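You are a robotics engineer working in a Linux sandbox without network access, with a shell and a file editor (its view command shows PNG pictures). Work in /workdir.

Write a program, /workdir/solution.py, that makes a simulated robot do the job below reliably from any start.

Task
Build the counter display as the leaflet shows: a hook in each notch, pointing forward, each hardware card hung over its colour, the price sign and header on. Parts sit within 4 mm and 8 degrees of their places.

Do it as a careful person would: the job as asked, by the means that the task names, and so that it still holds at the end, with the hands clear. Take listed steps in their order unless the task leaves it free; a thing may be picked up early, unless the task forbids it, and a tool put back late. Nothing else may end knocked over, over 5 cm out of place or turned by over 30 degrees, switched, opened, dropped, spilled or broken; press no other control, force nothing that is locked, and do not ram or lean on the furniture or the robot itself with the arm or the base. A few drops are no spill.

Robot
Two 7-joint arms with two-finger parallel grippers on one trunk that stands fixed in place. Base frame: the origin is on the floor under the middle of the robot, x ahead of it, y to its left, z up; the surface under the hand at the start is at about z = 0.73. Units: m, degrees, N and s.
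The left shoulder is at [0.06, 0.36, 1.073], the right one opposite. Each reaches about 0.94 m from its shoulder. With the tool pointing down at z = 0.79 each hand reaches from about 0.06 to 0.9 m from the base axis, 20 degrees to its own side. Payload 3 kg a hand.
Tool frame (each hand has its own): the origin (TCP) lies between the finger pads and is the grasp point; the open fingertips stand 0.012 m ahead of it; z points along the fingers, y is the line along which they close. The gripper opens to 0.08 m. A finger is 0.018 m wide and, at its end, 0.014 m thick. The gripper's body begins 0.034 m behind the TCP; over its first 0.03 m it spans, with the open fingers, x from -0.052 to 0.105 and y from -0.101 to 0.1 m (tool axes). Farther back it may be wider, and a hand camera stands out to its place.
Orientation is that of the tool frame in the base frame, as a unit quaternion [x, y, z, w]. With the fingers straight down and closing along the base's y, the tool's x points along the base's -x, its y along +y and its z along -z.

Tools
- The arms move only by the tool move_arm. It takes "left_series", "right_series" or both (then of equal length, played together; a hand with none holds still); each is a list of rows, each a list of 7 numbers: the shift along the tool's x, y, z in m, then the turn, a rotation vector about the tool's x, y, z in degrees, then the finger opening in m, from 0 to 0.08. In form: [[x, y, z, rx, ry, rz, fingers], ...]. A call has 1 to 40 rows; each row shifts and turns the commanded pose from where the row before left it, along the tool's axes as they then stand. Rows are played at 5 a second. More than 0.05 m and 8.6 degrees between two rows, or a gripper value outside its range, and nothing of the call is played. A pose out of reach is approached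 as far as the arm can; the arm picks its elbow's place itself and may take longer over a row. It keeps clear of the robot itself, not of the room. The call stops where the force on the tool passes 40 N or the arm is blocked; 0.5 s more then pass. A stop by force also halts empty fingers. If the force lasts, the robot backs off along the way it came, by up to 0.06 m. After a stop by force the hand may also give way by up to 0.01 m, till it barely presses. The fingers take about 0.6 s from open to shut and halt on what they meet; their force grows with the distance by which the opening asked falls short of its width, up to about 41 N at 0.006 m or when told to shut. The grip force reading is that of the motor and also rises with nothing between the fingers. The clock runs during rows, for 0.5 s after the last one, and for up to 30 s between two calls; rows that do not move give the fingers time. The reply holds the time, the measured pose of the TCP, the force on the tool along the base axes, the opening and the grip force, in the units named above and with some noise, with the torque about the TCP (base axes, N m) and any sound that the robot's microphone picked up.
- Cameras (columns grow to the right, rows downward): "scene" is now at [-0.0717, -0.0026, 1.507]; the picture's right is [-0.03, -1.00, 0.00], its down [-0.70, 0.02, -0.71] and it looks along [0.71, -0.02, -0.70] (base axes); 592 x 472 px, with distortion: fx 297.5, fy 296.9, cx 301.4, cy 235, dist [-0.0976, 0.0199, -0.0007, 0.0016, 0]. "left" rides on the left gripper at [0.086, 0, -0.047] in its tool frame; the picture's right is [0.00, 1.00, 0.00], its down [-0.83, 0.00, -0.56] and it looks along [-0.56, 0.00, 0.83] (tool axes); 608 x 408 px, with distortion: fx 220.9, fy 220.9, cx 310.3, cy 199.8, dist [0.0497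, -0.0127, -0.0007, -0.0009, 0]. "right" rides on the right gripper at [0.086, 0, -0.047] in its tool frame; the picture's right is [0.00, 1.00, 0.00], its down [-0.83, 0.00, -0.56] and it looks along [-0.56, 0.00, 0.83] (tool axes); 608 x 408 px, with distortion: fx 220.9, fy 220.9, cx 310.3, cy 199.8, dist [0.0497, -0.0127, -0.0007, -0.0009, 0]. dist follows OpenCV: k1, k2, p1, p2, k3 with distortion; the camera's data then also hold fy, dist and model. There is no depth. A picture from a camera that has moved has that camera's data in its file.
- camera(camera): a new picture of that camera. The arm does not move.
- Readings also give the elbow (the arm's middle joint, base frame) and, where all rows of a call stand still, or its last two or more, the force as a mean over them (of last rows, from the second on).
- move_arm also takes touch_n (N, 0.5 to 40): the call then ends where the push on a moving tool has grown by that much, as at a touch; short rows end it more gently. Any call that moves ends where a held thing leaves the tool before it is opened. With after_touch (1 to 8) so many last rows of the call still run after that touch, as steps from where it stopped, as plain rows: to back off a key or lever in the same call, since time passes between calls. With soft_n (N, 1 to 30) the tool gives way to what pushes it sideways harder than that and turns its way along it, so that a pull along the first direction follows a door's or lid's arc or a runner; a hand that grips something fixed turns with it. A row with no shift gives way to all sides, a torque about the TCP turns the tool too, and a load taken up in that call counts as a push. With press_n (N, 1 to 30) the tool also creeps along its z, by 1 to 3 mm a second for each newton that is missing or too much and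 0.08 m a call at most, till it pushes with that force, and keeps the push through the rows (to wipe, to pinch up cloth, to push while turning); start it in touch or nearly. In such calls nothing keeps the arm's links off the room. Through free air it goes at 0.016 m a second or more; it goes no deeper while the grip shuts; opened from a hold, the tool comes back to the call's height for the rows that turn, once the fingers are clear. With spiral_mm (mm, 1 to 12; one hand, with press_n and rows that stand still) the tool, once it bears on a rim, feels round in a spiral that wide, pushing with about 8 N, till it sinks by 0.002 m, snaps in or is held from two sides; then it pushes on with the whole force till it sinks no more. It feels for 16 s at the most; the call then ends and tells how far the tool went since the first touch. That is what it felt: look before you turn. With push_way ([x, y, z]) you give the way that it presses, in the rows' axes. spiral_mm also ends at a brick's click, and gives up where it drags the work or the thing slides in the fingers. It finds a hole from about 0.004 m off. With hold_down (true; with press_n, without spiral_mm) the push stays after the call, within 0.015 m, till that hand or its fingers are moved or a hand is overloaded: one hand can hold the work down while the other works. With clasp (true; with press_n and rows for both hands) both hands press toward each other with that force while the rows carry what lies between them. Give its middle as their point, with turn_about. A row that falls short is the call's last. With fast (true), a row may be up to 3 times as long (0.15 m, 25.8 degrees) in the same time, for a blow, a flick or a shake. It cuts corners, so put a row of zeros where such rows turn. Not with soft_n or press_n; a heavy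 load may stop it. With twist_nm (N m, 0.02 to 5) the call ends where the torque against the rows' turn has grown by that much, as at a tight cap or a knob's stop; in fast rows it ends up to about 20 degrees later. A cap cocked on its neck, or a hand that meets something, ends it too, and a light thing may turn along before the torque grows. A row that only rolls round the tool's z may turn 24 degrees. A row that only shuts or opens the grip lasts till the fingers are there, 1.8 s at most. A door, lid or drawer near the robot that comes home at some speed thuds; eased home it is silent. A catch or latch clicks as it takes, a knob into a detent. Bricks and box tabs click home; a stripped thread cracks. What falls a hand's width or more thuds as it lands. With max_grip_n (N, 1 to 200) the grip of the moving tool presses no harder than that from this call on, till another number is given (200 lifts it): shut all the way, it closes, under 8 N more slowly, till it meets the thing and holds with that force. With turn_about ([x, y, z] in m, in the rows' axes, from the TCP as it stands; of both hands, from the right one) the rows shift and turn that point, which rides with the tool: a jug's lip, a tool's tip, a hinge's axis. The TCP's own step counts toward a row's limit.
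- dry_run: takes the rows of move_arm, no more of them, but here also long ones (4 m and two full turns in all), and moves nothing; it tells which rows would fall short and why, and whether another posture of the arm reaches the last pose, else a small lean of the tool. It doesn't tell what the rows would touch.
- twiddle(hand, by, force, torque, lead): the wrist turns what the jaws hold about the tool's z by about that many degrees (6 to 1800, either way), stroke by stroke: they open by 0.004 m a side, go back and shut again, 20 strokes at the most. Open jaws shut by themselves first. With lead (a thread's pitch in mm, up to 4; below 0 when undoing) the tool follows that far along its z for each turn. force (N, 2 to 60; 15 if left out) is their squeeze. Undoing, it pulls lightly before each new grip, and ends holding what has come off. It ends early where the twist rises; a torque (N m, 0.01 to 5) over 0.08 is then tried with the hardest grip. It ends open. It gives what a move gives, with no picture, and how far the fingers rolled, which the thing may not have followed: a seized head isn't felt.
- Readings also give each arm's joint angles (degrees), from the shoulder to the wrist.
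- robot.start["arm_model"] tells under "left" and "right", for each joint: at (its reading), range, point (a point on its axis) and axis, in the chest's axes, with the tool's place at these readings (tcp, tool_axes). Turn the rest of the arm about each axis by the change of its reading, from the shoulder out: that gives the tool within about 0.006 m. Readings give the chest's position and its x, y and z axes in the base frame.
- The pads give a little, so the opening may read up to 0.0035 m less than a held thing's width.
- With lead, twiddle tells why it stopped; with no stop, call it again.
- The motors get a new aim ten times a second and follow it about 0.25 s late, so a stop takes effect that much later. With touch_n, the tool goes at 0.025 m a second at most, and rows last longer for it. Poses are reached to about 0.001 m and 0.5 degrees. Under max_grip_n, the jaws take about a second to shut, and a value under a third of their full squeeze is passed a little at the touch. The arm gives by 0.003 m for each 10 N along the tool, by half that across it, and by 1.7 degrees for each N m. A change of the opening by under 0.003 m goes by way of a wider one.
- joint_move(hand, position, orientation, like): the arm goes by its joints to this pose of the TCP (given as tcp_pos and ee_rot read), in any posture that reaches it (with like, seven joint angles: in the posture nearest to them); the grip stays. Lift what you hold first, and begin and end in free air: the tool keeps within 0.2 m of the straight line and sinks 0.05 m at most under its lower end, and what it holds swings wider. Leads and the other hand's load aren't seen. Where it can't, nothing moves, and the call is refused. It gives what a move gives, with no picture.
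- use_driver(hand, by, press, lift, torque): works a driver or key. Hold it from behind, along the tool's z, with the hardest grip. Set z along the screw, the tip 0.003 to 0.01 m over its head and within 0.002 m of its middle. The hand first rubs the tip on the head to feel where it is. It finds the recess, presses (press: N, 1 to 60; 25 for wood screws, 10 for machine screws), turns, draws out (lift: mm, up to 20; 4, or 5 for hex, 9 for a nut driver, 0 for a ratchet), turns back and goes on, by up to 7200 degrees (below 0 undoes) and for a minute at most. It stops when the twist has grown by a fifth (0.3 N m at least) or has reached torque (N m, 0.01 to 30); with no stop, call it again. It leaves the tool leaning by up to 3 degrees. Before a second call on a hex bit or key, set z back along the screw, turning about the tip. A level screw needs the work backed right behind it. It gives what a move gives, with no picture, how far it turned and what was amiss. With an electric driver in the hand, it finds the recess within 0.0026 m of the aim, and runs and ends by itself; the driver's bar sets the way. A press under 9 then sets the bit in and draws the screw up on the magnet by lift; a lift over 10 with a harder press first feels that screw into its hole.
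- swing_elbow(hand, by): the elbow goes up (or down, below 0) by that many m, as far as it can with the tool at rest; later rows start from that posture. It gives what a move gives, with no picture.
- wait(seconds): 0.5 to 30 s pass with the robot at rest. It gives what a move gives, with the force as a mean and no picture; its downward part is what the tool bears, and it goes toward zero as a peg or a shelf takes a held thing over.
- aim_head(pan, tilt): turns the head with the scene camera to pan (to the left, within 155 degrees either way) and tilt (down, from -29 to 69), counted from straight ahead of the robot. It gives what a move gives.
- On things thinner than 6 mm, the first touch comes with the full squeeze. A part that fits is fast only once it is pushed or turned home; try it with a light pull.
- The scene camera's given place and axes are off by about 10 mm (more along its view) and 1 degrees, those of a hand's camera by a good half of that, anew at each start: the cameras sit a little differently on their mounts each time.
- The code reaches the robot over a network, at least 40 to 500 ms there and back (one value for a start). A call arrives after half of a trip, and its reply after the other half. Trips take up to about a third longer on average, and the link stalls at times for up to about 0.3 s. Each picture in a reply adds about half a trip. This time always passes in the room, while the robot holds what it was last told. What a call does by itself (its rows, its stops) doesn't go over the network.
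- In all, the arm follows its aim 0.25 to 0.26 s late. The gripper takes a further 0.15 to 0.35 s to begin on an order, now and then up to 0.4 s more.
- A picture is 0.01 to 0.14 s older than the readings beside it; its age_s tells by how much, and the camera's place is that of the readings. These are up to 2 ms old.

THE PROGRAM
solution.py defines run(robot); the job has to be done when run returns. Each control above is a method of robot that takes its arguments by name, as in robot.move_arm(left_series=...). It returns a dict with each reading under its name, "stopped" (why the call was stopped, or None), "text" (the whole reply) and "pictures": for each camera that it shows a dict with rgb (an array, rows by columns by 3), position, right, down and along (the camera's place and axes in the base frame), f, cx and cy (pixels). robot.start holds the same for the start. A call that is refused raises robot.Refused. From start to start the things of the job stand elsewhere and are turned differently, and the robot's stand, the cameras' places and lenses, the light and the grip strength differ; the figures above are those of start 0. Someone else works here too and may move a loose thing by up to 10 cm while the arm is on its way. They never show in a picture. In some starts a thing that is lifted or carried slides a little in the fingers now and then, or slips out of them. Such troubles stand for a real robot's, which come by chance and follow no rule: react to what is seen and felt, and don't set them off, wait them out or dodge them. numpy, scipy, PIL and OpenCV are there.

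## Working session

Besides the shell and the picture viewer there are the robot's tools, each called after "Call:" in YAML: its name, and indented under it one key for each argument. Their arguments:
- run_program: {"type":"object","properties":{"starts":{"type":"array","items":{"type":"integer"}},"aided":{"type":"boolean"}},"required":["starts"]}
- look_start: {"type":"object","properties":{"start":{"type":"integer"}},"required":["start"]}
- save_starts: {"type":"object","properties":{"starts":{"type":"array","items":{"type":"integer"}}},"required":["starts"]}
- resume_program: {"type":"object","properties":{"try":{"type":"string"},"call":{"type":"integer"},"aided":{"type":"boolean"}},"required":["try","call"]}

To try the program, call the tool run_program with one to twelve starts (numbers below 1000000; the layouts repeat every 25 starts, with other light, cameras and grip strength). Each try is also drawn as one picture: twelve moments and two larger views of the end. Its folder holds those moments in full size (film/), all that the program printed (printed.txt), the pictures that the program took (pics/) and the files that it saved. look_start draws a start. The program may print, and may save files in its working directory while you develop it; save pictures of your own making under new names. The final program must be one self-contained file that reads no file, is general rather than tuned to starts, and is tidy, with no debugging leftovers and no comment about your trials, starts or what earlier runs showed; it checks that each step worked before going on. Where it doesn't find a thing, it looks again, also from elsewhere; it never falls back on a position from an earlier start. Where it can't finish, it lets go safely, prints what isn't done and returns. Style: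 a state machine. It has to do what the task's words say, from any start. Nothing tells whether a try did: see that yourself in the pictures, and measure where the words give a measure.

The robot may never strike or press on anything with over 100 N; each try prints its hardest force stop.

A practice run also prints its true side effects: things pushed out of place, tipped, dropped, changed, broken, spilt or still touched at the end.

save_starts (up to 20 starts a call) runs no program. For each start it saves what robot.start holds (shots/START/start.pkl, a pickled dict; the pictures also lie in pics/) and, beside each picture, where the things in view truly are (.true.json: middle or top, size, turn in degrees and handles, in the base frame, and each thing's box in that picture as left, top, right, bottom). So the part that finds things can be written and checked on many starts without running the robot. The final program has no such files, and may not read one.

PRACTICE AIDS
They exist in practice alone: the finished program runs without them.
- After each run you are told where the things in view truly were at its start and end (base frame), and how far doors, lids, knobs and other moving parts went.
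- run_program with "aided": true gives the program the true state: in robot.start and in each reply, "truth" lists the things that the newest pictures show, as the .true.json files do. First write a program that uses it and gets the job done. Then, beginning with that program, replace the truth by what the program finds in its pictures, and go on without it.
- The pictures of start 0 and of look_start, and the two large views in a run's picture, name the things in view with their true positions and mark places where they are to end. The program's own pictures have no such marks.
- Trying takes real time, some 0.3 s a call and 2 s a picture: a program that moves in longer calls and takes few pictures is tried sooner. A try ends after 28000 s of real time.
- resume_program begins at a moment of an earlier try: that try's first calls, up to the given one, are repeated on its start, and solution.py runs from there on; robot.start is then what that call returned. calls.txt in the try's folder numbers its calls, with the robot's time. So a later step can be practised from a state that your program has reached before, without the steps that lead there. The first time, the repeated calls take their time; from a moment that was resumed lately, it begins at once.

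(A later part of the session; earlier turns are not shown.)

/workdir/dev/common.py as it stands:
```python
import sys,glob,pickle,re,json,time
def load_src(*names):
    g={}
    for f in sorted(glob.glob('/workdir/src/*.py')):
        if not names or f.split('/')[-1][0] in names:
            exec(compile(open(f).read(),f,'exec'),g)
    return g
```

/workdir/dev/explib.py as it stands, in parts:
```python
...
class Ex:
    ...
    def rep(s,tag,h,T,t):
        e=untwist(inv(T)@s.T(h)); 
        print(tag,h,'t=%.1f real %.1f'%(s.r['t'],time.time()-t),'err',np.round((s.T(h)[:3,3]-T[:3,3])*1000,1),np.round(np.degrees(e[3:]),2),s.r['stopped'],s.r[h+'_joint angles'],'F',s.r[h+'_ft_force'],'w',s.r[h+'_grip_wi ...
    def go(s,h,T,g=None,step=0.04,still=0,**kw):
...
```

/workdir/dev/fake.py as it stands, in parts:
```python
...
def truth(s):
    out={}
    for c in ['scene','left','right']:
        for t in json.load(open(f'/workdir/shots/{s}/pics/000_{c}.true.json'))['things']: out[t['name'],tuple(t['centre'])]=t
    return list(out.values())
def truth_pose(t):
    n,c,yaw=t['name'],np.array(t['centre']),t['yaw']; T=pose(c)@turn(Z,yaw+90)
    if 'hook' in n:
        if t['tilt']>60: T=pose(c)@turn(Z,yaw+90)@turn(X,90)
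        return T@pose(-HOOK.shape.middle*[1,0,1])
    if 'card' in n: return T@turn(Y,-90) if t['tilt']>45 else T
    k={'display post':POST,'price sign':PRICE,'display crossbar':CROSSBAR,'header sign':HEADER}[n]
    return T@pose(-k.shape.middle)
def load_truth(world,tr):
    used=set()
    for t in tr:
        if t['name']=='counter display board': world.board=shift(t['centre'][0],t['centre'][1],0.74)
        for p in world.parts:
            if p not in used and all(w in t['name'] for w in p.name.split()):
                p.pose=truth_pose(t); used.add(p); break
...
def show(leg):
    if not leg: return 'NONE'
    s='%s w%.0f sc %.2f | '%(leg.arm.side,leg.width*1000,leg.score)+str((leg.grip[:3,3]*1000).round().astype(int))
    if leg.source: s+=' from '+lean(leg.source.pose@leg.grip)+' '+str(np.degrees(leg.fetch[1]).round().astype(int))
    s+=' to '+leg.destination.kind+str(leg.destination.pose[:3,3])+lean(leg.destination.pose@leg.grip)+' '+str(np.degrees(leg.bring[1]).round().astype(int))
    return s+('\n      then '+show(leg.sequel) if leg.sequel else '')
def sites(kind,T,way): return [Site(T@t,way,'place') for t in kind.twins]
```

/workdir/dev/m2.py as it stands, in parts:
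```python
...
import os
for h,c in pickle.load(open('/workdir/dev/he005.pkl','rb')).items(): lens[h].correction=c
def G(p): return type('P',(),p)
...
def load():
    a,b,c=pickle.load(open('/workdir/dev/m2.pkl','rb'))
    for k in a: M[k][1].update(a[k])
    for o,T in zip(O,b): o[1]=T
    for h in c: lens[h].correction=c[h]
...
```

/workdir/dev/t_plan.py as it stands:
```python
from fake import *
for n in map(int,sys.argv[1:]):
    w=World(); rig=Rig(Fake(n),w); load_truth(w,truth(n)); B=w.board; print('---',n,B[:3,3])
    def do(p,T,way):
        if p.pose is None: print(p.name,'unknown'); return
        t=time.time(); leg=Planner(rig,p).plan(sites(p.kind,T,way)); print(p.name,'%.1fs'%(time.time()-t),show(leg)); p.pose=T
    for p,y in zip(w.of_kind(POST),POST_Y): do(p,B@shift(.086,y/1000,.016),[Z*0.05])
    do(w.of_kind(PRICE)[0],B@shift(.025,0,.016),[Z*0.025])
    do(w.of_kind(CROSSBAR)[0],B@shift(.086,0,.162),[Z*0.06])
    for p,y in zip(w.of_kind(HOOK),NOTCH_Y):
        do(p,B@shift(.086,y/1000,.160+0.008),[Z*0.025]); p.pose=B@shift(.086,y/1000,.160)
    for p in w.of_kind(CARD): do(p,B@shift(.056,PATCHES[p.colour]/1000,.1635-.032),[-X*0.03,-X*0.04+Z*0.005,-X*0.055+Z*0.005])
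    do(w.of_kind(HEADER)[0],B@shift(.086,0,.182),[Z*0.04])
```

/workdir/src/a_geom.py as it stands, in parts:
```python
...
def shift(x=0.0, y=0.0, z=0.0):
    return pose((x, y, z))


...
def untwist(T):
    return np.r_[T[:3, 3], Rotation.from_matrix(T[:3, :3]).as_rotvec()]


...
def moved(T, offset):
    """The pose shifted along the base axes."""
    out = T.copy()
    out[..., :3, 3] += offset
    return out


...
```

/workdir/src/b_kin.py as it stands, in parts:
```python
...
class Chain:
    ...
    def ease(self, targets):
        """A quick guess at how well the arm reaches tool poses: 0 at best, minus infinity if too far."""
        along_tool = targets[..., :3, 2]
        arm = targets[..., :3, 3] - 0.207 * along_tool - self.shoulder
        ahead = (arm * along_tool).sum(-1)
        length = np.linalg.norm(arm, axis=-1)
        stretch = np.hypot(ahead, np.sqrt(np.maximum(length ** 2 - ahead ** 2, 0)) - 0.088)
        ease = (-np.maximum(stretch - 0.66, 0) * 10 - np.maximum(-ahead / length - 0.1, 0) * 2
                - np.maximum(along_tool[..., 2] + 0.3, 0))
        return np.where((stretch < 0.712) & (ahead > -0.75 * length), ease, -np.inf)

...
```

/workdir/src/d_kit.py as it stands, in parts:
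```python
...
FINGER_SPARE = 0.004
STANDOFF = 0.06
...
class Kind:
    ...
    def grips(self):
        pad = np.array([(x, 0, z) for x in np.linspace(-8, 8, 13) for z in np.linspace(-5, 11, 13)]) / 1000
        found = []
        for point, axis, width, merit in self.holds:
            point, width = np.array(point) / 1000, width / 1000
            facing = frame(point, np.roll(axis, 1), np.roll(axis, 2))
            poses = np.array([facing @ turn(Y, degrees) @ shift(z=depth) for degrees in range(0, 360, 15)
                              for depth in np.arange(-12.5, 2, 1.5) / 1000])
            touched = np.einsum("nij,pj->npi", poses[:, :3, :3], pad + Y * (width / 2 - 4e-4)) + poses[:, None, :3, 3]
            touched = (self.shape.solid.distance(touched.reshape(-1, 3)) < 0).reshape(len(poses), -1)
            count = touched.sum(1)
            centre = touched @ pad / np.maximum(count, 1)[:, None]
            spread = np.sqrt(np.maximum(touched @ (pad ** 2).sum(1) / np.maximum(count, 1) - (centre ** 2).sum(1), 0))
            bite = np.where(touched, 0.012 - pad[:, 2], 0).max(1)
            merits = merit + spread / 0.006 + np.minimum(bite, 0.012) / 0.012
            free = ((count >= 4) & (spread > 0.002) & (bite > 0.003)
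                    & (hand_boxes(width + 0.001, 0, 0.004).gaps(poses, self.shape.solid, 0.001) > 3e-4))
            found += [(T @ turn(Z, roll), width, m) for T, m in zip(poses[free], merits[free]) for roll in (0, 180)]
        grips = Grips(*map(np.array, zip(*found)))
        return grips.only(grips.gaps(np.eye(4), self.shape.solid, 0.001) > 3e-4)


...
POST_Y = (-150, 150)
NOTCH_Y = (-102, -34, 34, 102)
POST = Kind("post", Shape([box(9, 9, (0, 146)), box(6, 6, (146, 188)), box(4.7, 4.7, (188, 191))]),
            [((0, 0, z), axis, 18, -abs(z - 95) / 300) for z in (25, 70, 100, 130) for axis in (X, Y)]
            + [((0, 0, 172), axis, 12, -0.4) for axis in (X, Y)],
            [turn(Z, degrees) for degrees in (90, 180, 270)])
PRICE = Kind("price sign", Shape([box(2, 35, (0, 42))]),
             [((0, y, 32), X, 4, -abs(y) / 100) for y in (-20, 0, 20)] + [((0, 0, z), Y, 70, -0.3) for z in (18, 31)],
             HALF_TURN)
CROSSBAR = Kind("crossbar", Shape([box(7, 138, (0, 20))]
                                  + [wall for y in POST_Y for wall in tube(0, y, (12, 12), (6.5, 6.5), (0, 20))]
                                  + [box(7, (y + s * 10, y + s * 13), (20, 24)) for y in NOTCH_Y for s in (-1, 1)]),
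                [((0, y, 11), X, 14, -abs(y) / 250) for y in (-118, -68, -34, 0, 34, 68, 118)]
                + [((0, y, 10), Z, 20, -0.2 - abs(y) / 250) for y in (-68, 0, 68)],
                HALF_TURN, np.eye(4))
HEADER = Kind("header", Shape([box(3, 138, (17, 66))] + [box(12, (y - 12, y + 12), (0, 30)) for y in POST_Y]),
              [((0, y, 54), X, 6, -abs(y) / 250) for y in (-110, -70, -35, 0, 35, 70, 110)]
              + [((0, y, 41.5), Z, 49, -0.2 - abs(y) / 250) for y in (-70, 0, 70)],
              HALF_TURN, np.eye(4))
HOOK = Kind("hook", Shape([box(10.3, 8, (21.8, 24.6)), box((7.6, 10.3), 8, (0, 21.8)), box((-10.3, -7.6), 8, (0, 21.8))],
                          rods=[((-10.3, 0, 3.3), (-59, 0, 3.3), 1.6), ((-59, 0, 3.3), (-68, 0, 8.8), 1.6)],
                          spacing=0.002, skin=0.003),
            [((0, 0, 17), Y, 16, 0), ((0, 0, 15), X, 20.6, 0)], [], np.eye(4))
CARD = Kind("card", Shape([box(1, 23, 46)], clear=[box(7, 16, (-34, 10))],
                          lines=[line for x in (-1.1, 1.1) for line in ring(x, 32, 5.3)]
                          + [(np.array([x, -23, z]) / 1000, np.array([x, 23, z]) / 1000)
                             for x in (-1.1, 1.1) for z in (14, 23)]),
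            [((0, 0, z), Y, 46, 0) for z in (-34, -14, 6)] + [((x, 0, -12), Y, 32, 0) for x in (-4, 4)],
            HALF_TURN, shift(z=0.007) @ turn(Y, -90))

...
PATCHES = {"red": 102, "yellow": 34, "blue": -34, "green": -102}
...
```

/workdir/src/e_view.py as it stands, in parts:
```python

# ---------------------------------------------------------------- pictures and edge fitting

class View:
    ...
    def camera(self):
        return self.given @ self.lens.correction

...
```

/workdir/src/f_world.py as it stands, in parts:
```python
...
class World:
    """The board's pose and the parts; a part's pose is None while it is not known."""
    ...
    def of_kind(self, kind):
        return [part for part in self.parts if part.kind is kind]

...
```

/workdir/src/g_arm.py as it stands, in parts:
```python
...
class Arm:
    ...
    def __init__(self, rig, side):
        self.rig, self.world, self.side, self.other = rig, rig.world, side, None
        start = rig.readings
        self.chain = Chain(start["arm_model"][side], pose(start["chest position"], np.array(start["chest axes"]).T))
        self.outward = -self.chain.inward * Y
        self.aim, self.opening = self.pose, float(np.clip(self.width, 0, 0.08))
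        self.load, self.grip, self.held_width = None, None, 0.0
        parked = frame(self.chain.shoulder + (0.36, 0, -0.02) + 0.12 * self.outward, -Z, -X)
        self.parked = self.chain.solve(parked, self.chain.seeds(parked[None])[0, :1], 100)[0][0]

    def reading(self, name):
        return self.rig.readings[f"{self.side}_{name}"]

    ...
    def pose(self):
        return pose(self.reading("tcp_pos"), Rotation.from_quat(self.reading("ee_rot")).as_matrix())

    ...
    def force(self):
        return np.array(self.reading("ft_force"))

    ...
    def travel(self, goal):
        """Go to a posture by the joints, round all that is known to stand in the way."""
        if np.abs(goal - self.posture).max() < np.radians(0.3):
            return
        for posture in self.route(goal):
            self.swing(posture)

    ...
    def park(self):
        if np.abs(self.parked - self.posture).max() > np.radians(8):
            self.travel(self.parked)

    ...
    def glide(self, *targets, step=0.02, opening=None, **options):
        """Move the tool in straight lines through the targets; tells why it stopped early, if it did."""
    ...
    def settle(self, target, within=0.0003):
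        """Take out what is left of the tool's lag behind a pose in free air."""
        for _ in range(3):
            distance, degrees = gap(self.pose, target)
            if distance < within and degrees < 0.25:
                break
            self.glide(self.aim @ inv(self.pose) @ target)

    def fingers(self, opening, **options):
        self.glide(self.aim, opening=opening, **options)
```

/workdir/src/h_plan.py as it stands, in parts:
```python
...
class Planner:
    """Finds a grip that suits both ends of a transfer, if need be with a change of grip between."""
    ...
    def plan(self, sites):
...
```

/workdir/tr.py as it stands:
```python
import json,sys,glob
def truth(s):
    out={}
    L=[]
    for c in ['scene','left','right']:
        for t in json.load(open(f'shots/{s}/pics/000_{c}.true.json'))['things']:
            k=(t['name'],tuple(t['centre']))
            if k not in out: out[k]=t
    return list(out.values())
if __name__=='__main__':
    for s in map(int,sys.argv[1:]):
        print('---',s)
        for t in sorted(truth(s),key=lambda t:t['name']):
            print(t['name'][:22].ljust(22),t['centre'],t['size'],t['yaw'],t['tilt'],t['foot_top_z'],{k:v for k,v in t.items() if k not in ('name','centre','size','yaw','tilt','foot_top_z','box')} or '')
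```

```bash
cd /workdir; python - <<'E'
s=open('src/d_kit.py').read()
s=s.replace("np.arange(-12.5, 2, 1.5) / 1000","np.arange(-16, 2, 1.2) / 1000")
s=s.replace("""[((x, 0, -12), Y, 32, 0) for x in (-4, 4)],""","""[((x, 0, -12), Y, 32, 0) for x in (-4, 4)]
            + [((x, y, -12), Z, 44, -0.1) for x in (-4, 4) for y in (-8, 8)],""")
s=s.replace("""                + [((0, y, 10), Z, 20,""","""                + [((0, y, 11), X, 24, -0.8) for y in POST_Y]
                + [((0, y, 10), Z, 20,""")
open('src/d_kit.py','w').write(s)
s=open('src/b_kin.py').read()
s=s.replace("(stretch < 0.712)","(stretch < 0.717)")
open('src/b_kin.py','w').write(s)
E
cat > dev/exp1.py <<'E'
import sys; sys.path.insert(0,'/workdir/dev')
from fake import *
import traceback
class Lab:
    def __init__(s,robot,n):
        s.robot=robot; s.w=World(); s.rig=Rig(robot,s.w); load_truth(s.w,truth(n)); s.B=s.w.board; s.log=[]; s.t0=time.time()
    def say(s,tag,arm,stop=None):
        r=s.rig.readings; extra=''
        if arm.load is not None: extra=' part '+str((untwist(inv(s.B)@arm.load.pose)*[1000,1000,1000,57.3,57.3,57.3]).round(1))
        snd=[l for l in r['text'].split('\n') if 'sound' in l.lower() or 'heard' in l.lower()]
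        print('  %s t=%.0f'%(tag,r['t']),arm.side[0],'F',arm.reading('ft_force'),'w %.1f'%(arm.width*1000),arm.reading('grasp_force'),'lag',((arm.pose[:3,3]-arm.aim[:3,3])*1000).round(1),extra,stop or '',snd or '',flush=True)
    def snap(s,arm,tag):
        r=s.robot.camera(camera=arm.side)
        s.log.append(dict(hand=arm.side,tag=tag,pic=r['pictures'][arm.side],truth=r.get('truth'),r={k:v for k,v in s.rig.readings.items() if k not in('pictures','truth','arm_model')},
            poses=[(p.name,None if p.pose is None else p.pose.copy()) for p in s.w.parts]))
        pickle.dump(s.log,open('log.pkl','wb')); print('  snap',len(s.log)-1,tag)
        return r.get('truth')
    def refresh(s,p,tr):
        c=[t for t in tr or [] if all(w in t['name'] for w in p.name.split())]
        if not c: print('  not in view'); return 0
        t=min(c,key=lambda t:np.linalg.norm(np.array(t['centre'])-p.middle)); T=truth_pose(t)
        T=min((T@k for k in p.kind.twins),key=lambda T:gap(T,p.pose)[1]); d=gap(T,p.pose); print('  truth',t['centre'],t['yaw'],t['tilt'],'off %.1f mm %.1f'%(d[0]*1000,d[1]))
        if d[0]>0.0015 or d[1]>2: p.pose=T
        return d[0]
    def take(s,p,leg):
        a=leg.arm; a.other.park(); a.fingers(leg.width+2*FINGER_SPARE+0.02); a.travel(leg.fetch[0]); 
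        if s.refresh(p,s.snap(a,p.name+' standoff'))>0.006: return False
        at=p.pose@leg.grip
        a.glide(at@shift(z=-0.018),opening=leg.width+2*FINGER_SPARE); a.settle(at@shift(z=-0.018)); s.snap(a,p.name+' near')
        s.say('at',a,a.glide(a.aim@shift(z=0.018),step=0.003,touch_n=6)); a.settle(at)
        a.fingers(0); s.say('shut',a); a.load,a.grip,a.held_width=p,inv(p.pose)@a.pose,leg.width
        s.say('lift',a,a.glide(moved(a.aim,Z*0.05),step=0.008)); s.refresh_only(p,s.snap(a,p.name+' held')); return True
    def refresh_only(s,p,tr):
        T=p.pose.copy(); s.refresh(p,tr); p.pose=T
    def put(s,p,leg,beyond=0.0,press=0):
        a=leg.arm; site=leg.destination; at=site.pose@a.grip
        a.travel(leg.bring[-1]); a.settle(moved(at,site.way[-1])); s.say('above',a); s.refresh_only(p,s.snap(a,p.name+' above'))
        pts=[moved(at,o) for o in site.way[-2::-1]]+[moved(at,-Z*beyond)]
        st=a.glide(*[a.aim@inv(a.pose)@T for T in pts],step=0.002,touch_n=5); s.say('in',a,st)
        if press:
            for k in range(2):
                st=a.glide(moved(a.aim,-Z*0.008),step=0.001,touch_n=press); s.say('press',a,st)
        s.rig.ask('wait',seconds=0.6); s.say('rest',a); s.snap(a,p.name+' in')
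        a.fingers(leg.width+2*FINGER_SPARE); a.load=None; s.say('open',a)
        s.say('back',a,a.glide(a.aim@shift(z=-STANDOFF),step=0.01)); s.refresh_only(p,s.snap(a,p.name+' done'))
    def do(s,p,T,way,**kw):
        for _ in range(4):
            leg=Planner(s.rig,p).plan(sites(p.kind,T,way)); print(p.name,show(leg),'real %.0f'%(time.time()-s.t0))
            if not leg or leg.sequel: return False
            try:
                if not s.take(p,leg): continue
                if leg.destination.kind=='place': s.put(p,leg,**kw); return True
                s.put(p,leg,0.002)
            except Trouble as e:
                print('TROUBLE',e); return False
def run(robot):
    n=int(re.search(r'start(\d+)',__import__('os').getcwd()).group(1))%25
    L=Lab(robot,n); w=L.w; B=L.B
    for a in L.rig.arms: a.park()
    posts=w.of_kind(POST)
    for p,y in zip(posts,POST_Y): L.do(p,B@shift(.086,y/1000,.016),[Z*0.05],beyond=0.018,press=15)
    z=np.mean([p.pose[2,3] for p in posts])-0.74; print('post floor',z)
    L.do(w.of_kind(PRICE)[0],B@shift(.025,0,.016),[Z*0.025],beyond=0.015,press=10)
    bar=w.of_kind(CROSSBAR)[0]
    if not L.do(bar,B@shift(.086,0,z+.146),[Z*0.06],beyond=0.006,press=10): return
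    z=bar.pose[2,3]-0.74; print('bar',z)
    if z>0.17: return
    for p,y in zip(w.of_kind(HOOK),NOTCH_Y):
        if L.do(p,B@shift(.086,y/1000,z+0.006),[Z*0.025],beyond=0.012): p.pose=B@shift(.086,y/1000,z-0.002)
    for p in w.of_kind(CARD): L.do(p,B@shift(.056,PATCHES[p.colour]/1000,z+0.0015-.032),[-X*0.028,-X*0.038+Z*0.005,-X*0.055+Z*0.005])
    L.do(w.of_kind(HEADER)[0],B@shift(.086,0,z+.02),[Z*0.04],beyond=0.01,press=10)
    for a in L.rig.arms: a.park()
E
cat > solution.py <<'E'
import sys; sys.path.insert(0,'/workdir/dev')
from exp1 import run
E
python dev/t_plan.py 1 3 12 | cut -c1-170; python tr.py 1 12
```

```text
--- 1 [ 0.725 -0.13   0.74 ]
post 0.6s right w18 sc 1.02 | [ -3   0 132] from tilt 60 az 0 cam_z +0.87 [ 34  71  -3  49 -77  28 -84] to place[ 0.811 -0.28   0.756]tilt 60 az 90 cam_z +0.87 [-7 58  1 
post 0.2s left w12 sc 1.53 | [ -1   0 173] from tilt 30 az 0 cam_z -0.50 [ 14  41  -2  92 -17  18  27] to place[0.811 0.02  0.756]tilt 30 az 0 cam_z -0.50 [ 26  48  -1  7
price sign 0.3s right w4 sc 1.93 | [ 0 -1 35] from tilt 15 az 90 cam_z +0.26 [ -4  34  -5 118  32  35  54] to place[ 0.75  -0.13   0.756]tilt 15 az 90 cam_z +0.26 [17 51 
crossbar 0.9s right w14 sc 1.32 | [ 0 37 23] from tilt 15 az -90 cam_z +0.26 [ 17  48  11  92 -29  51 -45] to place[ 0.811 -0.13   0.902]tilt 15 az 90 cam_z +0.26 [ 20  5
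hook 0.7s left w16 sc 3.87 | [ 0  0 17] from tilt 15 az 32 cam_z -0.26 [11 60 -6 76 -9 33 47] to table[0.654 0.02  0.74 ]tilt 15 az 0 cam_z -0.26 [ 31  47  -2 102 -19  19
hook 0.8s left w16 sc 4.29 | [ 0  0 16] from tilt 0 az -15 cam_z -0.00 [16 56  2 81 -2 44  3] to table[0.654 0.02  0.74 ]tilt 0 az 0 cam_z -0.00 [32 50 -2 92  3 38 28]
hook 0.6s left w16 sc 3.87 | [ 0  0 16] from tilt 0 az -47 cam_z -0.00 [ -2  43   0 107  -1  30 -48] to table[0.654 0.02  0.74 ]tilt 0 az 0 cam_z -0.00 [32 50 -2 92  3 38
hook 0.1s right w21 sc 1.21 | [ 0 -4 23] from tilt 30 az -4 cam_z +0.50 [ 43  51   2  92 -58  28 -81] to place[ 0.811 -0.028  0.908]tilt 30 az 90 cam_z +0.50 [ 24  58 -12
red card 1.1s right w44 sc 1.46 | [ 16   5 -12] from tilt 15 az 169 cam_z +0.26 [  2  43   0 100   4  51   9] to table[0.625 0.02  0.747]tilt 15 az 120 cam_z +0.26 [ 41  
yellow card 0.0s NONE
blue card 0.0s right w32 sc -0.58 | [16  0 -9] from tilt 15 az 70 cam_z -0.26 [-10  72   8  50   9  55 -82] to place[ 0.781 -0.164  0.871]tilt 75 az -0 cam_z +0.97 [  24 
green card 0.1s right w46 sc -1.15 | [6 0 6] from tilt 0 az 0 cam_z +0.00 [ -35   37   18  122  -27   25 -176] to place[ 0.781 -0.232  0.871]tilt 90 az -0 cam_z +1.00 [  
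header 0.4s right w6 sc 1.36 | [ 0  0 53] from tilt 15 az -93 cam_z +0.26 [  9  27   5 126 -30  35 -47] to place[ 0.811 -0.13   0.922]tilt 15 az 90 cam_z +0.26 [ 24  51 -
--- 3 [ 0.725 -0.03   0.74 ]
post 0.1s left w12 sc -0.26 | [ -8   0 176] from tilt 60 az 0 cam_z +0.87 [   4   41    5   89 -137   13  -41] to place[ 0.811 -0.18   0.756]tilt 60 az 0 cam_z +0.87 [  5
post 0.2s left w12 sc 1.53 | [ -1   0 173] from tilt 30 az 0 cam_z -0.50 [  4  39   1  97 -11  14  14] to place[0.811 0.12  0.756]tilt 30 az 0 cam_z -0.50 [ 17  41   1  9
price sign 0.2s right w4 sc 1.88 | [ 0 -1 35] from tilt 15 az 90 cam_z +0.26 [  2  33   0 120  32  30  64] to place[ 0.75  -0.03   0.756]tilt 15 az 90 cam_z +0.26 [ 36  6
crossbar 0.1s right w24 sc 1.08 | [   0 -152   13] from tilt 45 az 90 cam_z +0.71 [  4  45   4 104  65  47  44] to place[ 0.811 -0.03   0.902]tilt 45 az 90 cam_z +0.71 [ 
hook 0.6s left w16 sc 3.38 | [ 0  0 16] from tilt 0 az -82 cam_z -0.00 [  7  55   0  82   0  43 -75] to table[0.64  0.215 0.74 ]tilt 0 az -60 cam_z -0.00 [ 14  39   0 114
hook 0.6s left w16 sc 3.63 | [ 0  0 16] from tilt 0 az 7 cam_z -0.00 [-10  46  -1 102   2  32  -5] to table[0.64  0.215 0.74 ]tilt 0 az -60 cam_z -0.00 [ 14  39   0 114  
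hook 0.0s left w21 sc 0.22 | [ 0  3 21] from tilt 30 az 80 cam_z +0.50 [ -4  76   3  45 -39  57 -83] to place[0.811 0.004 0.908]tilt 30 az -90 cam_z +0.50 [ 26  62 -12  4
hook 0.2s NONE
red card 0.1s right w46 sc 0.62 | [  3   0 -33] from tilt 15 az -152 cam_z -0.26 [ -20   31   16  132  -29   35 -187] to place[0.781 0.072 0.871]tilt 75 az -0 cam_z +0.97
yellow card 0.0s NONE
blue card 1.0s right w44 sc 0.75 | [ 15  -8 -12] from tilt 0 az 64 cam_z -0.00 [  2  38   0 114   0  28  -1] to table[ 0.625 -0.42   0.747]tilt 0 az 151 cam_z -0.00 [ -5 
green card 0.7s right w44 sc -0.19 | [ 16 -11 -12] from tilt 15 az -25 cam_z -0.26 [-2 71 -4 56 -3 40 24] to table[0.595 0.24  0.747]tilt 15 az 0 cam_z -0.26 [ 46  65   6
header 0.2s right w6 sc 1.42 | [   0 -113   56] from tilt 60 az 90 cam_z +0.87 [  6  38   3 116  82  58  31] to place[ 0.811 -0.03   0.922]tilt 60 az 90 cam_z +0.87 [ 5 4
--- 12 [ 0.725 -0.13   0.74 ]
post 0.2s right w18 sc 1.01 | [ -3   0 132] from tilt 60 az 0 cam_z +0.87 [ 34  71  -3  48 -77  28 -84] to place[ 0.811 -0.28   0.756]tilt 60 az 90 cam_z +0.87 [-7 59  0 
post 0.2s left w12 sc 1.54 | [ -1   0 173] from tilt 30 az 0 cam_z -0.50 [ 14  41  -2  92 -17  18  27] to place[0.811 0.02  0.756]tilt 30 az 0 cam_z -0.50 [ 26  48  -1  7
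price sign 0.1s right w4 sc 1.93 | [ 0 -1 35] from tilt 15 az 90 cam_z +0.26 [ -6  34  -3 118  31  34  55] to place[ 0.75  -0.13   0.756]tilt 15 az 90 cam_z +0.26 [15 51 
crossbar 0.2s right w14 sc 1.52 | [  0 -40  22] from tilt 30 az 90 cam_z +0.50 [ 15  42  -2 106  55  38  58] to place[ 0.811 -0.13   0.902]tilt 30 az 90 cam_z +0.50 [ 8 4
hook 0.6s left w16 sc 3.87 | [ 0  0 16] from tilt 0 az -124 cam_z +0.00 [ 5 61  2 70 -2 49 63] to table[0.64  0.025 0.74 ]tilt 0 az -120 cam_z +0.00 [28 48  2 96 -2 36 92
hook 0.0s right w21 sc 0.94 | [ 0 -6 25] from tilt 30 az -12 cam_z +0.50 [ 42  70   7  58 -46  44 -93] to place[ 0.811 -0.164  0.908]tilt 30 az 90 cam_z +0.50 [ 8 49  1 6
hook 0.6s left w16 sc 3.76 | [ 0  0 16] from tilt 0 az -101 cam_z +0.00 [  2  46  -1 102   1  32  80] to table[0.64  0.025 0.74 ]tilt 0 az -120 cam_z +0.00 [28 48  2 96 -
hook 0.1s right w16 sc 0.36 | [-4  0 32] from tilt 15 az 55 cam_z -0.26 [ 44  60   1  74   3  31 -13] to place[ 0.811 -0.028  0.908]tilt 15 az 0 cam_z -0.26 [28 52 -5 63 
red card 0.1s right w32 sc 0.43 | [16  0 -9] from tilt 15 az 90 cam_z -0.26 [ -16   31    5  127   27   28 -126] to place[ 0.781 -0.028  0.871]tilt 75 az -0 cam_z +0.97 [
yellow card 0.1s right w46 sc 0.64 | [  9   0 -12] from tilt 15 az 67 cam_z -0.26 [ -23   39    6  114   25   28 -108] to place[ 0.781 -0.096  0.871]tilt 75 az -0 cam_z +
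blue card 0.8s right w46 sc 0.95 | [  9   0 -36] from tilt 15 az 30 cam_z -0.26 [ -8  66   6  64   6  37 -40] to table[0.625 0.08  0.747]tilt 15 az 120 cam_z -0.26 [ 24  
green card 0.1s right w46 sc -0.79 | [9 0 6] from tilt 0 az 0 cam_z +0.00 [   0   36    0  120   -1   24 -138] to place[ 0.781 -0.232  0.871]tilt 90 az -0 cam_z -1.00 [  
header 0.1s right w6 sc 1.37 | [ 0  0 53] from tilt 15 az -89 cam_z +0.26 [ 17  29   8 126 -31  36 -39] to place[ 0.811 -0.13   0.922]tilt 15 az 90 cam_z +0.26 [ 24  51 -
--- 1
blue hardware card     [0.853, -0.411, 0.747] [0.046, 0.014, 0.092] -20.0 90 [0.74, 0.754] 
counter display board  [0.725, -0.13, 0.746] [0.88, 0.34, 0.032] -90.0 0 [0.73, 0.762] 
display crossbar       [0.665, -0.13, 0.76] [0.324, 0.024, 0.024] -90.0 0 [0.748, 0.772] 
display hook           [0.8, 0.275, 0.752] [0.016, 0.08, 0.025] -58.0 0 [0.739, 0.764] 
display hook           [0.72, 0.153, 0.752] [0.016, 0.08, 0.025] -105.0 0 [0.739, 0.764] 
display hook           [0.666, 0.401, 0.742] [0.016, 0.08, 0.025] -137.0 0 [0.729, 0.754] 
display hook           [0.581, 0.172, 0.752] [0.016, 0.08, 0.025] 176.0 0 [0.739, 0.764] 
display plinth         [0.787, -0.13, 0.766] [0.34, 0.11, 0.052] -90.0 0 [0.74, 0.792] 
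display post           [0.825, 0.11, 0.835] [0.018, 0.018, 0.191] -90.0 0 [0.74, 0.931] 
display post           [0.825, 0.19, 0.835] [0.018, 0.018, 0.191] -90.0 0 [0.74, 0.931] 
green hardware card    [0.594, -0.497, 0.747] [0.046, 0.014, 0.092] 90.0 90 [0.74, 0.754] 
header sign            [0.575, -0.251, 0.773] [0.324, 0.024, 0.066] 87.0 0 [0.74, 0.806] 
price sign             [0.625, -0.43, 0.761] [0.07, 0.004, 0.042] -90.0 0 [0.74, 0.782] 
red hardware card      [0.665, -0.352, 0.747] [0.046, 0.014, 0.092] -11.0 90 [0.74, 0.754] 
yellow hardware card   [0.912, -0.348, 0.742] [0.046, 0.014, 0.092] -157.0 90 [0.728, 0.757] 
--- 12
blue hardware card     [0.888, -0.382, 0.747] [0.046, 0.014, 0.092] 120.0 90 [0.74, 0.754] 
counter display board  [0.725, -0.13, 0.746] [0.88, 0.34, 0.032] -90.0 0 [0.73, 0.762] 
display crossbar       [0.665, -0.13, 0.76] [0.324, 0.024, 0.024] -90.0 0 [0.748, 0.772] 
display hook           [0.821, 0.305, 0.752] [0.016, 0.08, 0.025] 146.0 0 [0.739, 0.764] 
display hook           [0.672, 0.217, 0.752] [0.016, 0.08, 0.025] 168.0 0 [0.739, 0.764] 
display hook           [0.712, 0.374, 0.742] [0.016, 0.08, 0.025] 169.0 0 [0.729, 0.754] 
display hook           [0.6, 0.175, 0.752] [0.016, 0.08, 0.025] -35.0 0 [0.739, 0.764] 
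display plinth         [0.787, -0.13, 0.766] [0.34, 0.11, 0.052] -90.0 0 [0.74, 0.792] 
display post           [0.825, 0.11, 0.835] [0.018, 0.018, 0.191] -90.0 0 [0.74, 0.931] 
display post           [0.825, 0.19, 0.835] [0.018, 0.018, 0.191] -90.0 0 [0.74, 0.931] 
green hardware card    [0.635, -0.356, 0.747] [0.046, 0.014, 0.092] -131.0 90 [0.74, 0.754] 
header sign            [0.536, -0.149, 0.763] [0.324, 0.024, 0.066] 91.0 0 [0.73, 0.796] 
price sign             [0.625, -0.43, 0.761] [0.07, 0.004, 0.042] -90.0 0 [0.74, 0.782] 
red hardware card      [0.577, -0.452, 0.747] [0.046, 0.014, 0.092] 0.0 90 [0.74, 0.754] 
yellow hardware card   [0.628, -0.54, 0.747] [0.046, 0.014, 0.092] -23.0 90 [0.74, 0.754] 
```

Call:
run_program:
  starts: [1,12]
  aided: true

```text
start 1: the program ran to its end; ended at 110 s after 87 calls; force stops 0; side effects: show post on the floor; show post is still touched; show bar is still touched; picture: runs/006_start1/film.png
truly, at the start (base frame, m): display post middle [0.825, 0.11, 0.835], turned -90.0 degrees; display post middle [0.825, 0.19, 0.835], turned -90.0 degrees; display crossbar middle [0.665, -0.13, 0.76], turned -90.0 degrees; display hook middle [0.8, 0.275, 0.752], turned -58.0 degrees; display hook middle [0.72, 0.153, 0.752], turned -105.0 degrees; display hook middle [0.666, 0.401, 0.742], turned -137.0 degrees; display hook middle [0.581, 0.172, 0.752], turned 176.0 degrees; red hardware card middle [0.665, -0.352, 0.747], turned -11.0 degrees; yellow hardware card middle [0.912, -0.348, 0.742], turned -157.0 degrees; blue hardware card middle [0.853, -0.411, 0.747], turned -20.0 degrees; green hardware card middle [0.594, -0.497, 0.747], turned 90.0 degrees; price sign middle [0.625,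 -0.43, 0.761], turned -90.0 degrees; header sign middle [0.575, -0.251, 0.773], turned 87.0 degrees; counter display board middle [0.725, -0.13, 0.746], turned -90.0 degrees; display plinth middle [0.787, -0.13, 0.766], turned -90.0 degrees
truly, at the end (base frame, m): display post middle [0.33, -0.479, 0.009], turned 90.0 degrees; display post middle [0.424, 0.48, 1.036], turned -180.0 degrees; display crossbar middle [0.665, -0.129, 0.871], turned -90.0 degrees; display hook middle [0.8, 0.275, 0.752], turned -58.0 degrees; display hook middle [0.72, 0.153, 0.752], turned -105.0 degrees; display hook middle [0.666, 0.401, 0.742], turned -137.0 degrees; display hook middle [0.581, 0.172, 0.752], turned 176.0 degrees; red hardware card middle [0.665, -0.352, 0.747], turned -11.0 degrees; green hardware card middle [0.594, -0.497, 0.747], turned 90.0 degrees; price sign middle [0.748, -0.131, 0.777], turned 90.0 degrees; header sign middle [0.575, -0.251, 0.773], turned 87.0 degrees; counter display board middle [0.725, -0.13, 0.746], turned -90.0 degrees; display plinth middle [0.787, -0.13, 0.766], turned -90.0 degrees; counter display leaflet middle [1.03, -0.057, 0.863], turned -86.0 degrees
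n near
  at t=64 r F [0.0, -0.2, -0.6] w 11.6 0.0 lag [ 0.4 -0.7 -0.4]  part [ -99.9 -209.2  -57.5   35.1   35.2  -85.2]  
  shut t=68 r F [1.0, -1.2, 0.0] w 3.7 23.3 lag [-0.4 -0.3  0.4]  part [-100.6 -208.3  -57.2   34.7   34.8  -85.3]  
  lift t=70 r F [1.0, -0.2, -0.2] w 3.7 22.7 lag [-0.7 -0.6  0.2]  part [-100.3 -300.3   49.8    0.     0.     0. ]  
  snap 8 price sign held
  truth [0.624, -0.43, 0.811] -90.0 0 off 0.8 mm 0.0
  above t=78 r F [-0.1, 0.6, -0.3] w 3.7 23.3 lag [-0.4  0.1  0.6]  part [  24.7   -0.1   40.8   -0.1   -0.1 -180. ]  
  snap 9 price sign above
  truth [0.75, -0.13, 0.802] 90.0 0 off 0.3 mm 0.1
  in t=81 r F [-0.7, -0.2, -0.6] w 3.7 22.9 lag [0. 0. 0.]  part [  24.4    0.7   24.5   -0.3    0.  -180. ] stopped in row 10 (right hand): the force on the tool changed by as much as was asked; the commanded pose now lies on the row's line, as far along as the tool got 
  press t=83 r F [-2.0, -0.7, 1.2] w 3.7 23.4 lag [0. 0. 0.]  part [  24.6    0.6   24.5   -0.3   -0.3 -180. ] stopped in row 7 (right hand): the force on the tool changed by as much as was asked; the commanded pose now lies on the row's line, as far along as the tool got 
  press t=85 r F [-1.8, 0.3, 1.5] w 3.7 23.2 lag [0. 0. 0.]  part [  24.2    0.6   23.4   -0.3   -0.3 -180. ] stopped in row 8 (right hand): the force on the tool changed by as much as was asked; the commanded pose now lies on the row's line, as far along as the tool got 
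  rest t=87 r F [-2.9, -0.9, 1.9] w 3.7 23.0 lag [0.  0.1 0. ]  part [  24.2    0.6   23.4   -0.3   -0.3 -180. ]  
  snap 10 price sign in
  open t=88 r F [-0.3, -0.1, -0.5] w 12.4 0.0 lag [ 0.8  0.  -0.5]   
  back t=90 r F [0.8, 0.2, -0.3] w 12.4 0.0 lag [ 0.  -0.7 -1.6]   
  snap 11 price sign done
  truth [0.748, -0.131, 0.777] 90.0 0 off 7.4 mm 0.2
crossbar right w14 sc -0.52 | [  0 118  11] from tilt 30 az -90 cam_z +0.50 [ 32  64   7  64 -31  74 -40] to place[ 0.811 -0.13   1.093]tilt 30 az 90 cam_z +0.50 [ 5 42 -7 55 35 84 86] real 128
  snap 12 crossbar standoff
  truth [0.665, -0.13, 0.76] -90.0 0 off 0.0 mm 0.0
  snap 13 crossbar near
  at t=103 r F [-0.6, 0.2, 0.1] w 22.7 0.0 lag [0.7 0.1 0.5]   
  shut t=106 r F [-0.6, 0.0, -0.4] w 13.7 23.3 lag [-0.   0.  -0.1]   
  lift t=108 r F [0.0, 0.5, -0.3] w 13.7 22.8 lag [-0.2  0.5  0.4]  part [-60.4   0.5  58.3   0.1   0.1  -0.1]  
  snap 14 crossbar held
  truth [0.665, -0.129, 0.81] -90.0 0 off 0.7 mm 0.2
TROUBLE joint_move was refused: it found no way there; nothing moved

start 12: the program ran to its end; ended at 119 s after 95 calls; force stops 0; side effects: show post on the floor; show post is still touched; picture: runs/006_start12/film.png
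truly, at the start (base frame, m): display post middle [0.825, 0.11, 0.835], turned -90.0 degrees; display post middle [0.825, 0.19, 0.835], turned -90.0 degrees; display crossbar middle [0.665, -0.13, 0.76], turned -90.0 degrees; display hook middle [0.821, 0.305, 0.752], turned 146.0 degrees; display hook middle [0.672, 0.217, 0.752], turned 168.0 degrees; display hook middle [0.712, 0.374, 0.742], turned 169.0 degrees; display hook middle [0.6, 0.175, 0.752], turned -35.0 degrees; red hardware card middle [0.577, -0.452, 0.747], turned 0.0 degrees; yellow hardware card middle [0.628, -0.54, 0.747], turned -23.0 degrees; blue hardware card middle [0.888, -0.382, 0.747], turned 120.0 degrees; green hardware card middle [0.635, -0.356, 0.747], turned -131.0 degrees; price sign middle [0.625, -0.43, 0.761], turned -90.0 degrees; header sign middle [0.536, -0.149, 0.763], turned 91.0 degrees; counter display board middle [0.725, -0.13, 0.746], turned -90.0 degrees; display plinth middle [0.787, -0.13, 0.766], turned -90.0 degrees
truly, at the end (base frame, m): display post middle [0.472, 0.48, 1.021], turned 180.0 degrees; display crossbar middle [0.811, -0.129, 0.804], turned -90.0 degrees; display hook middle [0.821, 0.305, 0.752], turned 146.0 degrees; display hook middle [0.672, 0.217, 0.752], turned 168.0 degrees; display hook middle [0.712, 0.374, 0.742], turned 169.0 degrees; display hook middle [0.6, 0.175, 0.752], turned -35.0 degrees; red hardware card middle [0.577, -0.452, 0.747], turned 0.0 degrees; yellow hardware card middle [0.628, -0.54, 0.747], turned -23.0 degrees; blue hardware card middle [0.888, -0.382, 0.747], turned 120.0 degrees; green hardware card middle [0.635, -0.356, 0.747], turned -131.0 degrees; price sign middle [0.748, -0.13, 0.777],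 turned 90.0 degrees; header sign middle [0.536, -0.149, 0.763], turned 91.0 degrees; display plinth middle [0.787, -0.13, 0.766], turned -90.0 degrees; counter display board middle [0.725, -0.13, 0.746], turned -90.0 degrees; counter display leaflet middle [1.03, -0.078, 0.863], turned -88.0 degrees
; the commanded pose now lies on the row's line, as far along as the tool got 
  press t=76 r F [-0.9, -1.0, 1.1] w 3.7 32.8 lag [0. 0. 0.]  part [ 25.9  -0.1  24.7   0.4   0.  179.9] stopped in row 8 (right hand): the force on the tool changed by as much as was asked; the commanded pose now lies on the row's line, as far along as the tool got 
  press t=78 r F [-0.5, -0.5, 0.5] w 3.7 33.0 lag [0. 0. 0.]  part [ 25.4  -0.   24.7   0.4   0.  179.9] stopped in row 7 (right hand): the force on the tool changed by as much as was asked; the commanded pose now lies on the row's line, as far along as the tool got 
  rest t=79 r F [-0.6, -0.1, 0.7] w 3.7 33.1 lag [0.1 0.1 0. ]  part [ 25.4  -0.   24.7   0.4   0.  179.9]  
  snap 10 price sign in
  open t=80 r F [-0.2, -0.4, 0.2] w 11.6 0.0 lag [0.  0.1 0. ]   
  back t=82 r F [0.3, -0.2, -0.6] w 11.6 0.1 lag [-0.7 -0.3  0.5]   
  snap 11 price sign done
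  truth [0.748, -0.13, 0.777] 90.0 0 off 9.0 mm 0.3
crossbar right w14 sc 0.23 | [   0 -119   12] from tilt 30 az 90 cam_z +0.50 [  7  42  -2 108  53  40  52] to place[ 0.811 -0.13   1.093]tilt 30 az 90 cam_z +0.50 [ 5 42 -7 55 35 85 86] real 130
  snap 12 crossbar standoff
  truth [0.665, -0.13, 0.76] -90.0 0 off 0.0 mm 0.0
  snap 13 crossbar near
  at t=91 r F [0.3, 0.9, -0.6] w 21.4 0.1 lag [0.1 0.3 0.2]   
  shut t=95 r F [0.8, -0.6, -0.3] w 13.7 33.0 lag [ 0.3  0.3 -0.1]   
  lift t=97 r F [-0.5, -0.4, -1.1] w 13.7 33.0 lag [-0.7 -0.1 -0.2]  part [-61.1  -0.4  57.6  -0.2   0.2   0. ]  
  snap 14 crossbar held
  truth [0.664, -0.131, 0.81] -90.0 0 off 0.7 mm 0.2
  above t=102 r F [-0.5, 0.8, -0.4] w 13.6 32.6 lag [0.1 0.3 0.3]  part [ 85.5   0.3 412.6   0.    0.1   0.1]  
  snap 15 crossbar above
  truth [0.811, -0.13, 1.164] -90.0 0 off 0.9 mm 0.2
  in t=109 r F [-1.7, 0.3, -1.2] w 13.6 33.0 lag [ 0.5 -0.2  1. ]  part [ 86.6  -0.7 347.5  -0.1  -0.3   0.1]  
  press t=112 r F [-0.1, 0.4, 0.2] w 13.6 32.9 lag [ 0.5 -0.   0.8]  part [ 86.6  -0.5 339.3  -0.1  -0.3   0.1]  
  press t=114 r F [-0.7, -0.6, -0.6] w 13.6 32.8 lag [0.8 1.1 1.1]  part [ 86.9   0.6 331.6  -0.1  -0.3   0.1]  
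  rest t=115 r F [0.2, 0.1, -0.9] w 13.6 33.0 lag [0.9 1.1 0.8]  part [ 86.9   0.6 331.6  -0.1  -0.3   0.1]  
  snap 16 crossbar in
  open t=117 r F [1.0, -0.2, 0.0] w 21.8 0.0 lag [0.1 1.  1.1]   ['heard: thud']
  back t=119 r F [-0.3, 0.0, -0.3] w 21.8 0.0 lag [-0.5  0.8  0.4]   
  snap 17 crossbar done
  truth [0.811, -0.129, 0.804] -90.0 0 off 279.6 mm 0.3
bar 0.33163729458064406
```

```bash
cd /workdir; head -32 runs/006_start12/printed.txt | cut -c1-330; echo; head -32 runs/006_start1/printed.txt | cut -c1-330; head -40 runs/006_start12/calls.txt | cut -c1-160
```

```text
post right w18 sc 0.96 | [ -3   0 132] from tilt 60 az 0 cam_z +0.87 [ 34  71  -3  48 -77  28 -84] to place[ 0.811 -0.28   0.756]tilt 60 az 90 cam_z +0.87 [-6 59 -1 64 62 80 58] real 4
  snap 0 post standoff
  truth [0.825, 0.11, 0.835] -90.0 0 off 0.0 mm 0.0
  snap 1 post near
  at t=14 r F [0.3, 0.1, -0.3] w 25.9 0.1 lag [ 0.2 -0.4  0. ]   
  shut t=17 r F [0.3, 0.8, 0.5] w 17.5 33.4 lag [-0.3  0.3 -0.2]   
  lift t=19 r F [0.0, -0.5, -1.0] w 17.5 33.3 lag [ 0.1 -0.8  0.3]  part [100.4 238.9  50.    0.    0.    0. ]  
  snap 2 post held
  truth [0.826, 0.11, 0.886] -90.0 0 off 1.3 mm 0.0
TROUBLE joint_move was refused: it found no way there; nothing moved
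post left w18 sc 0.14 | [  0  14 104] from tilt 75 az -90 cam_z +0.97 [-4 73  3 51 74 83 57] to place[0.811 0.02  0.756]tilt 75 az -0 cam_z +0.97 [  27   52    1   83 -134   39  -32] real 29
  snap 3 post standoff
  truth [0.825, 0.19, 0.835] -90.0 0 off 0.0 mm 0.0
  snap 4 post near
  at t=36 l F [0.4, 0.1, 0.0] w 25.8 0.0 lag [-0.2 -0.3  0.6]   
  shut t=40 l F [-0.3, -0.6, -0.1] w 17.1 32.6 lag [-0.8  0.3 -0.2]   
  lift t=42 l F [0.3, -0.2, 0.0] w 16.9 33.3 lag [-0.2  0.8  0.7]  part [100.3 320.5  50.4  -0.    0.1  -0.1]  
  snap 5 post held
  truth [0.826, 0.189, 0.836] -90.0 1 off 49.9 mm 0.2
TROUBLE joint_move was refused: it found no way there; nothing moved
post floor 0.20696422242483636
price sign right w4 sc 1.88 | [ 0  5 37] from tilt 45 az -90 cam_z +0.71 [  7  38  -4 114 -60  51 -37] to place[ 0.75  -0.13   0.756]tilt 45 az 90 cam_z +0.71 [ 9 53  2 84 59 52 58] real 63
  snap 6 price sign standoff
  truth [0.625, -0.43, 0.761] -90.0 0 off 0.0 mm 0.0
  snap 7 price sign near
  at t=57 r F [0.7, -0.7, -1.0] w 11.5 0.0 lag [-0.1  0.  -0.1]  part [-101.8 -265.   -91.7   11.3   12.3  -89.8]  
  shut t=60 r F [-0.4, 0.5, -0.9] w 3.7 33.5 lag [-0.1  0.4  0.1]  part [-101.9 -264.   -91.4   11.2   12.3  -89.3]  
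  lift t=62 r F [-0.1, 0.9, 0.0] w 3.7 33.5 lag [-0.3 -1.  -0.6]  part [-100.2 -301.4   49.3    0.     0.     0. ]  
  snap 8 price sign held
  truth [0.625, -0.432, 0.811] -90.0 0 off 0.9 mm 0.0
  above t=71 r F [0.0, -0.1, 0.4] w 3.7 33.3 lag [-0.4  0.4 -0.6]  part [ 24.9   0.3  40.8   0.4   0.  179.9]  
  snap 9 price sign above

post right w18 sc 0.96 | [ -3   0 132] from tilt 60 az 0 cam_z +0.87 [ 34  71  -3  49 -77  28 -84] to place[ 0.811 -0.28   0.756]tilt 60 az 90 cam_z +0.87 [-6 58 -1 64 62 80 58] real 3
  snap 0 post standoff
  truth [0.825, 0.11, 0.835] -90.0 0 off 0.0 mm 0.0
  snap 1 post near
  at t=17 r F [-0.4, 0.8, -0.2] w 26.2 0.1 lag [-0.2  0.3  0.5]   
  shut t=21 r F [-0.2, -0.8, -0.2] w 17.4 22.9 lag [-0.1  0.2 -0.3]   
  lift t=23 r F [-0.1, 0.0, -0.8] w 17.4 23.2 lag [ 0.  -1.2  0.8]  part [100.1 238.6  50.6   0.    0.    0. ]  
  snap 2 post held
  truth [0.825, 0.109, 0.887] -90.0 0 off 1.0 mm 0.0
TROUBLE joint_move was refused: it found no way there; nothing moved
post left w18 sc -0.06 | [  0  15 104] from tilt 75 az -90 cam_z +0.97 [-4 73  3 51 74 83 57] to place[0.811 0.02  0.756]tilt 75 az -0 cam_z +0.97 [  27   52    1   84 -134   39  -32] real 27
  snap 3 post standoff
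  truth [0.825, 0.19, 0.835] -90.0 0 off 0.0 mm 0.0
  snap 4 post near
  at t=40 l F [0.1, -0.7, 0.0] w 26.0 0.1 lag [-0.7  0.1  0.6]   
  shut t=44 l F [0.2, 0.1, 1.3] w 17.0 23.3 lag [-0.5  0.  -0.2]   
  lift t=46 l F [0.6, -0.7, -0.7] w 17.0 23.1 lag [0.1 0.3 0.5]  part [100.5 320.4  50.2   0.1   0.1  -0. ]  
  snap 5 post held
  truth [0.825, 0.19, 0.886] -90.0 0 off 0.7 mm 0.1
TROUBLE joint_move was refused: it found no way there; nothing moved
post floor 0.20739701190525028
price sign right w4 sc 1.51 | [ 0  2 38] from tilt 15 az -90 cam_z +0.26 [  50   53  -51  119   46   34 -119] to place[ 0.75  -0.13   0.756]tilt 15 az 90 cam_z +0.26 [ 24  52 -10  83  32  45  85] real 61
  snap 6 price sign standoff
  truth [0.625, -0.43, 0.761] -90.0 0 off 0.0 mm 0.0
  snap 7 price sign near
  at t=64 r F [0.0, -0.2, -0.6] w 11.6 0.0 lag [ 0.4 -0.7 -0.4]  part [ -99.9 -209.2  -57.5   35.1   35.2  -85.2]  
  shut t=68 r F [1.0, -1.2, 0.0] w 3.7 23.3 lag [-0.4 -0.3  0.4]  part [-100.6 -208.3  -57.2   34.7   34.8  -85.3]  
  lift t=70 r F [1.0, -0.2, -0.2] w 3.7 22.7 lag [-0.7 -0.6  0.2]  part [-100.3 -300.3   49.8    0.     0.     0. ]  
  snap 8 price sign held
  truth [0.624, -0.43, 0.811] -90.0 0 off 0.8 mm 0.0
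  above t=78 r F [-0.1, 0.6, -0.3] w 3.7 23.3 lag [-0.4  0.1  0.6]  part [  24.7   -0.1   40.8   -0.1   -0.1 -180. ]  
  snap 9 price sign above
1 1.9 s joint_move
2 3.6 s joint_move
3 5.3 s move_arm
4 7.4 s joint_move
5 9.3 s joint_move
6 10.3 s joint_move
7 10.4 s camera
8 11.8 s move_arm
9 11.8 s camera
10 13.9 s move_arm
11 14.7 s move_arm
12 15.5 s move_arm
13 16.2 s move_arm
14 17.4 s move_arm
15 19.4 s move_arm
16 19.5 s camera
17 21.1 s joint_move
18 23.5 s joint_move
19 25.4 s joint_move
20 26.6 s move_arm
21 30.3 s joint_move
22 30.4 s camera
23 31.6 s move_arm
24 32.4 s move_arm
25 33.2 s move_arm
26 34.0 s move_arm
27 34.1 s camera
28 36.1 s move_arm
29 36.9 s move_arm
30 37.7 s move_arm
31 38.5 s move_arm
32 39.7 s move_arm
33 41.7 s move_arm
34 41.8 s camera
35 43.4 s joint_move
36 47.2 s joint_move
37 48.4 s move_arm
38 51.0 s joint_move
39 51.1 s camera
40 52.4 s move_arm
```

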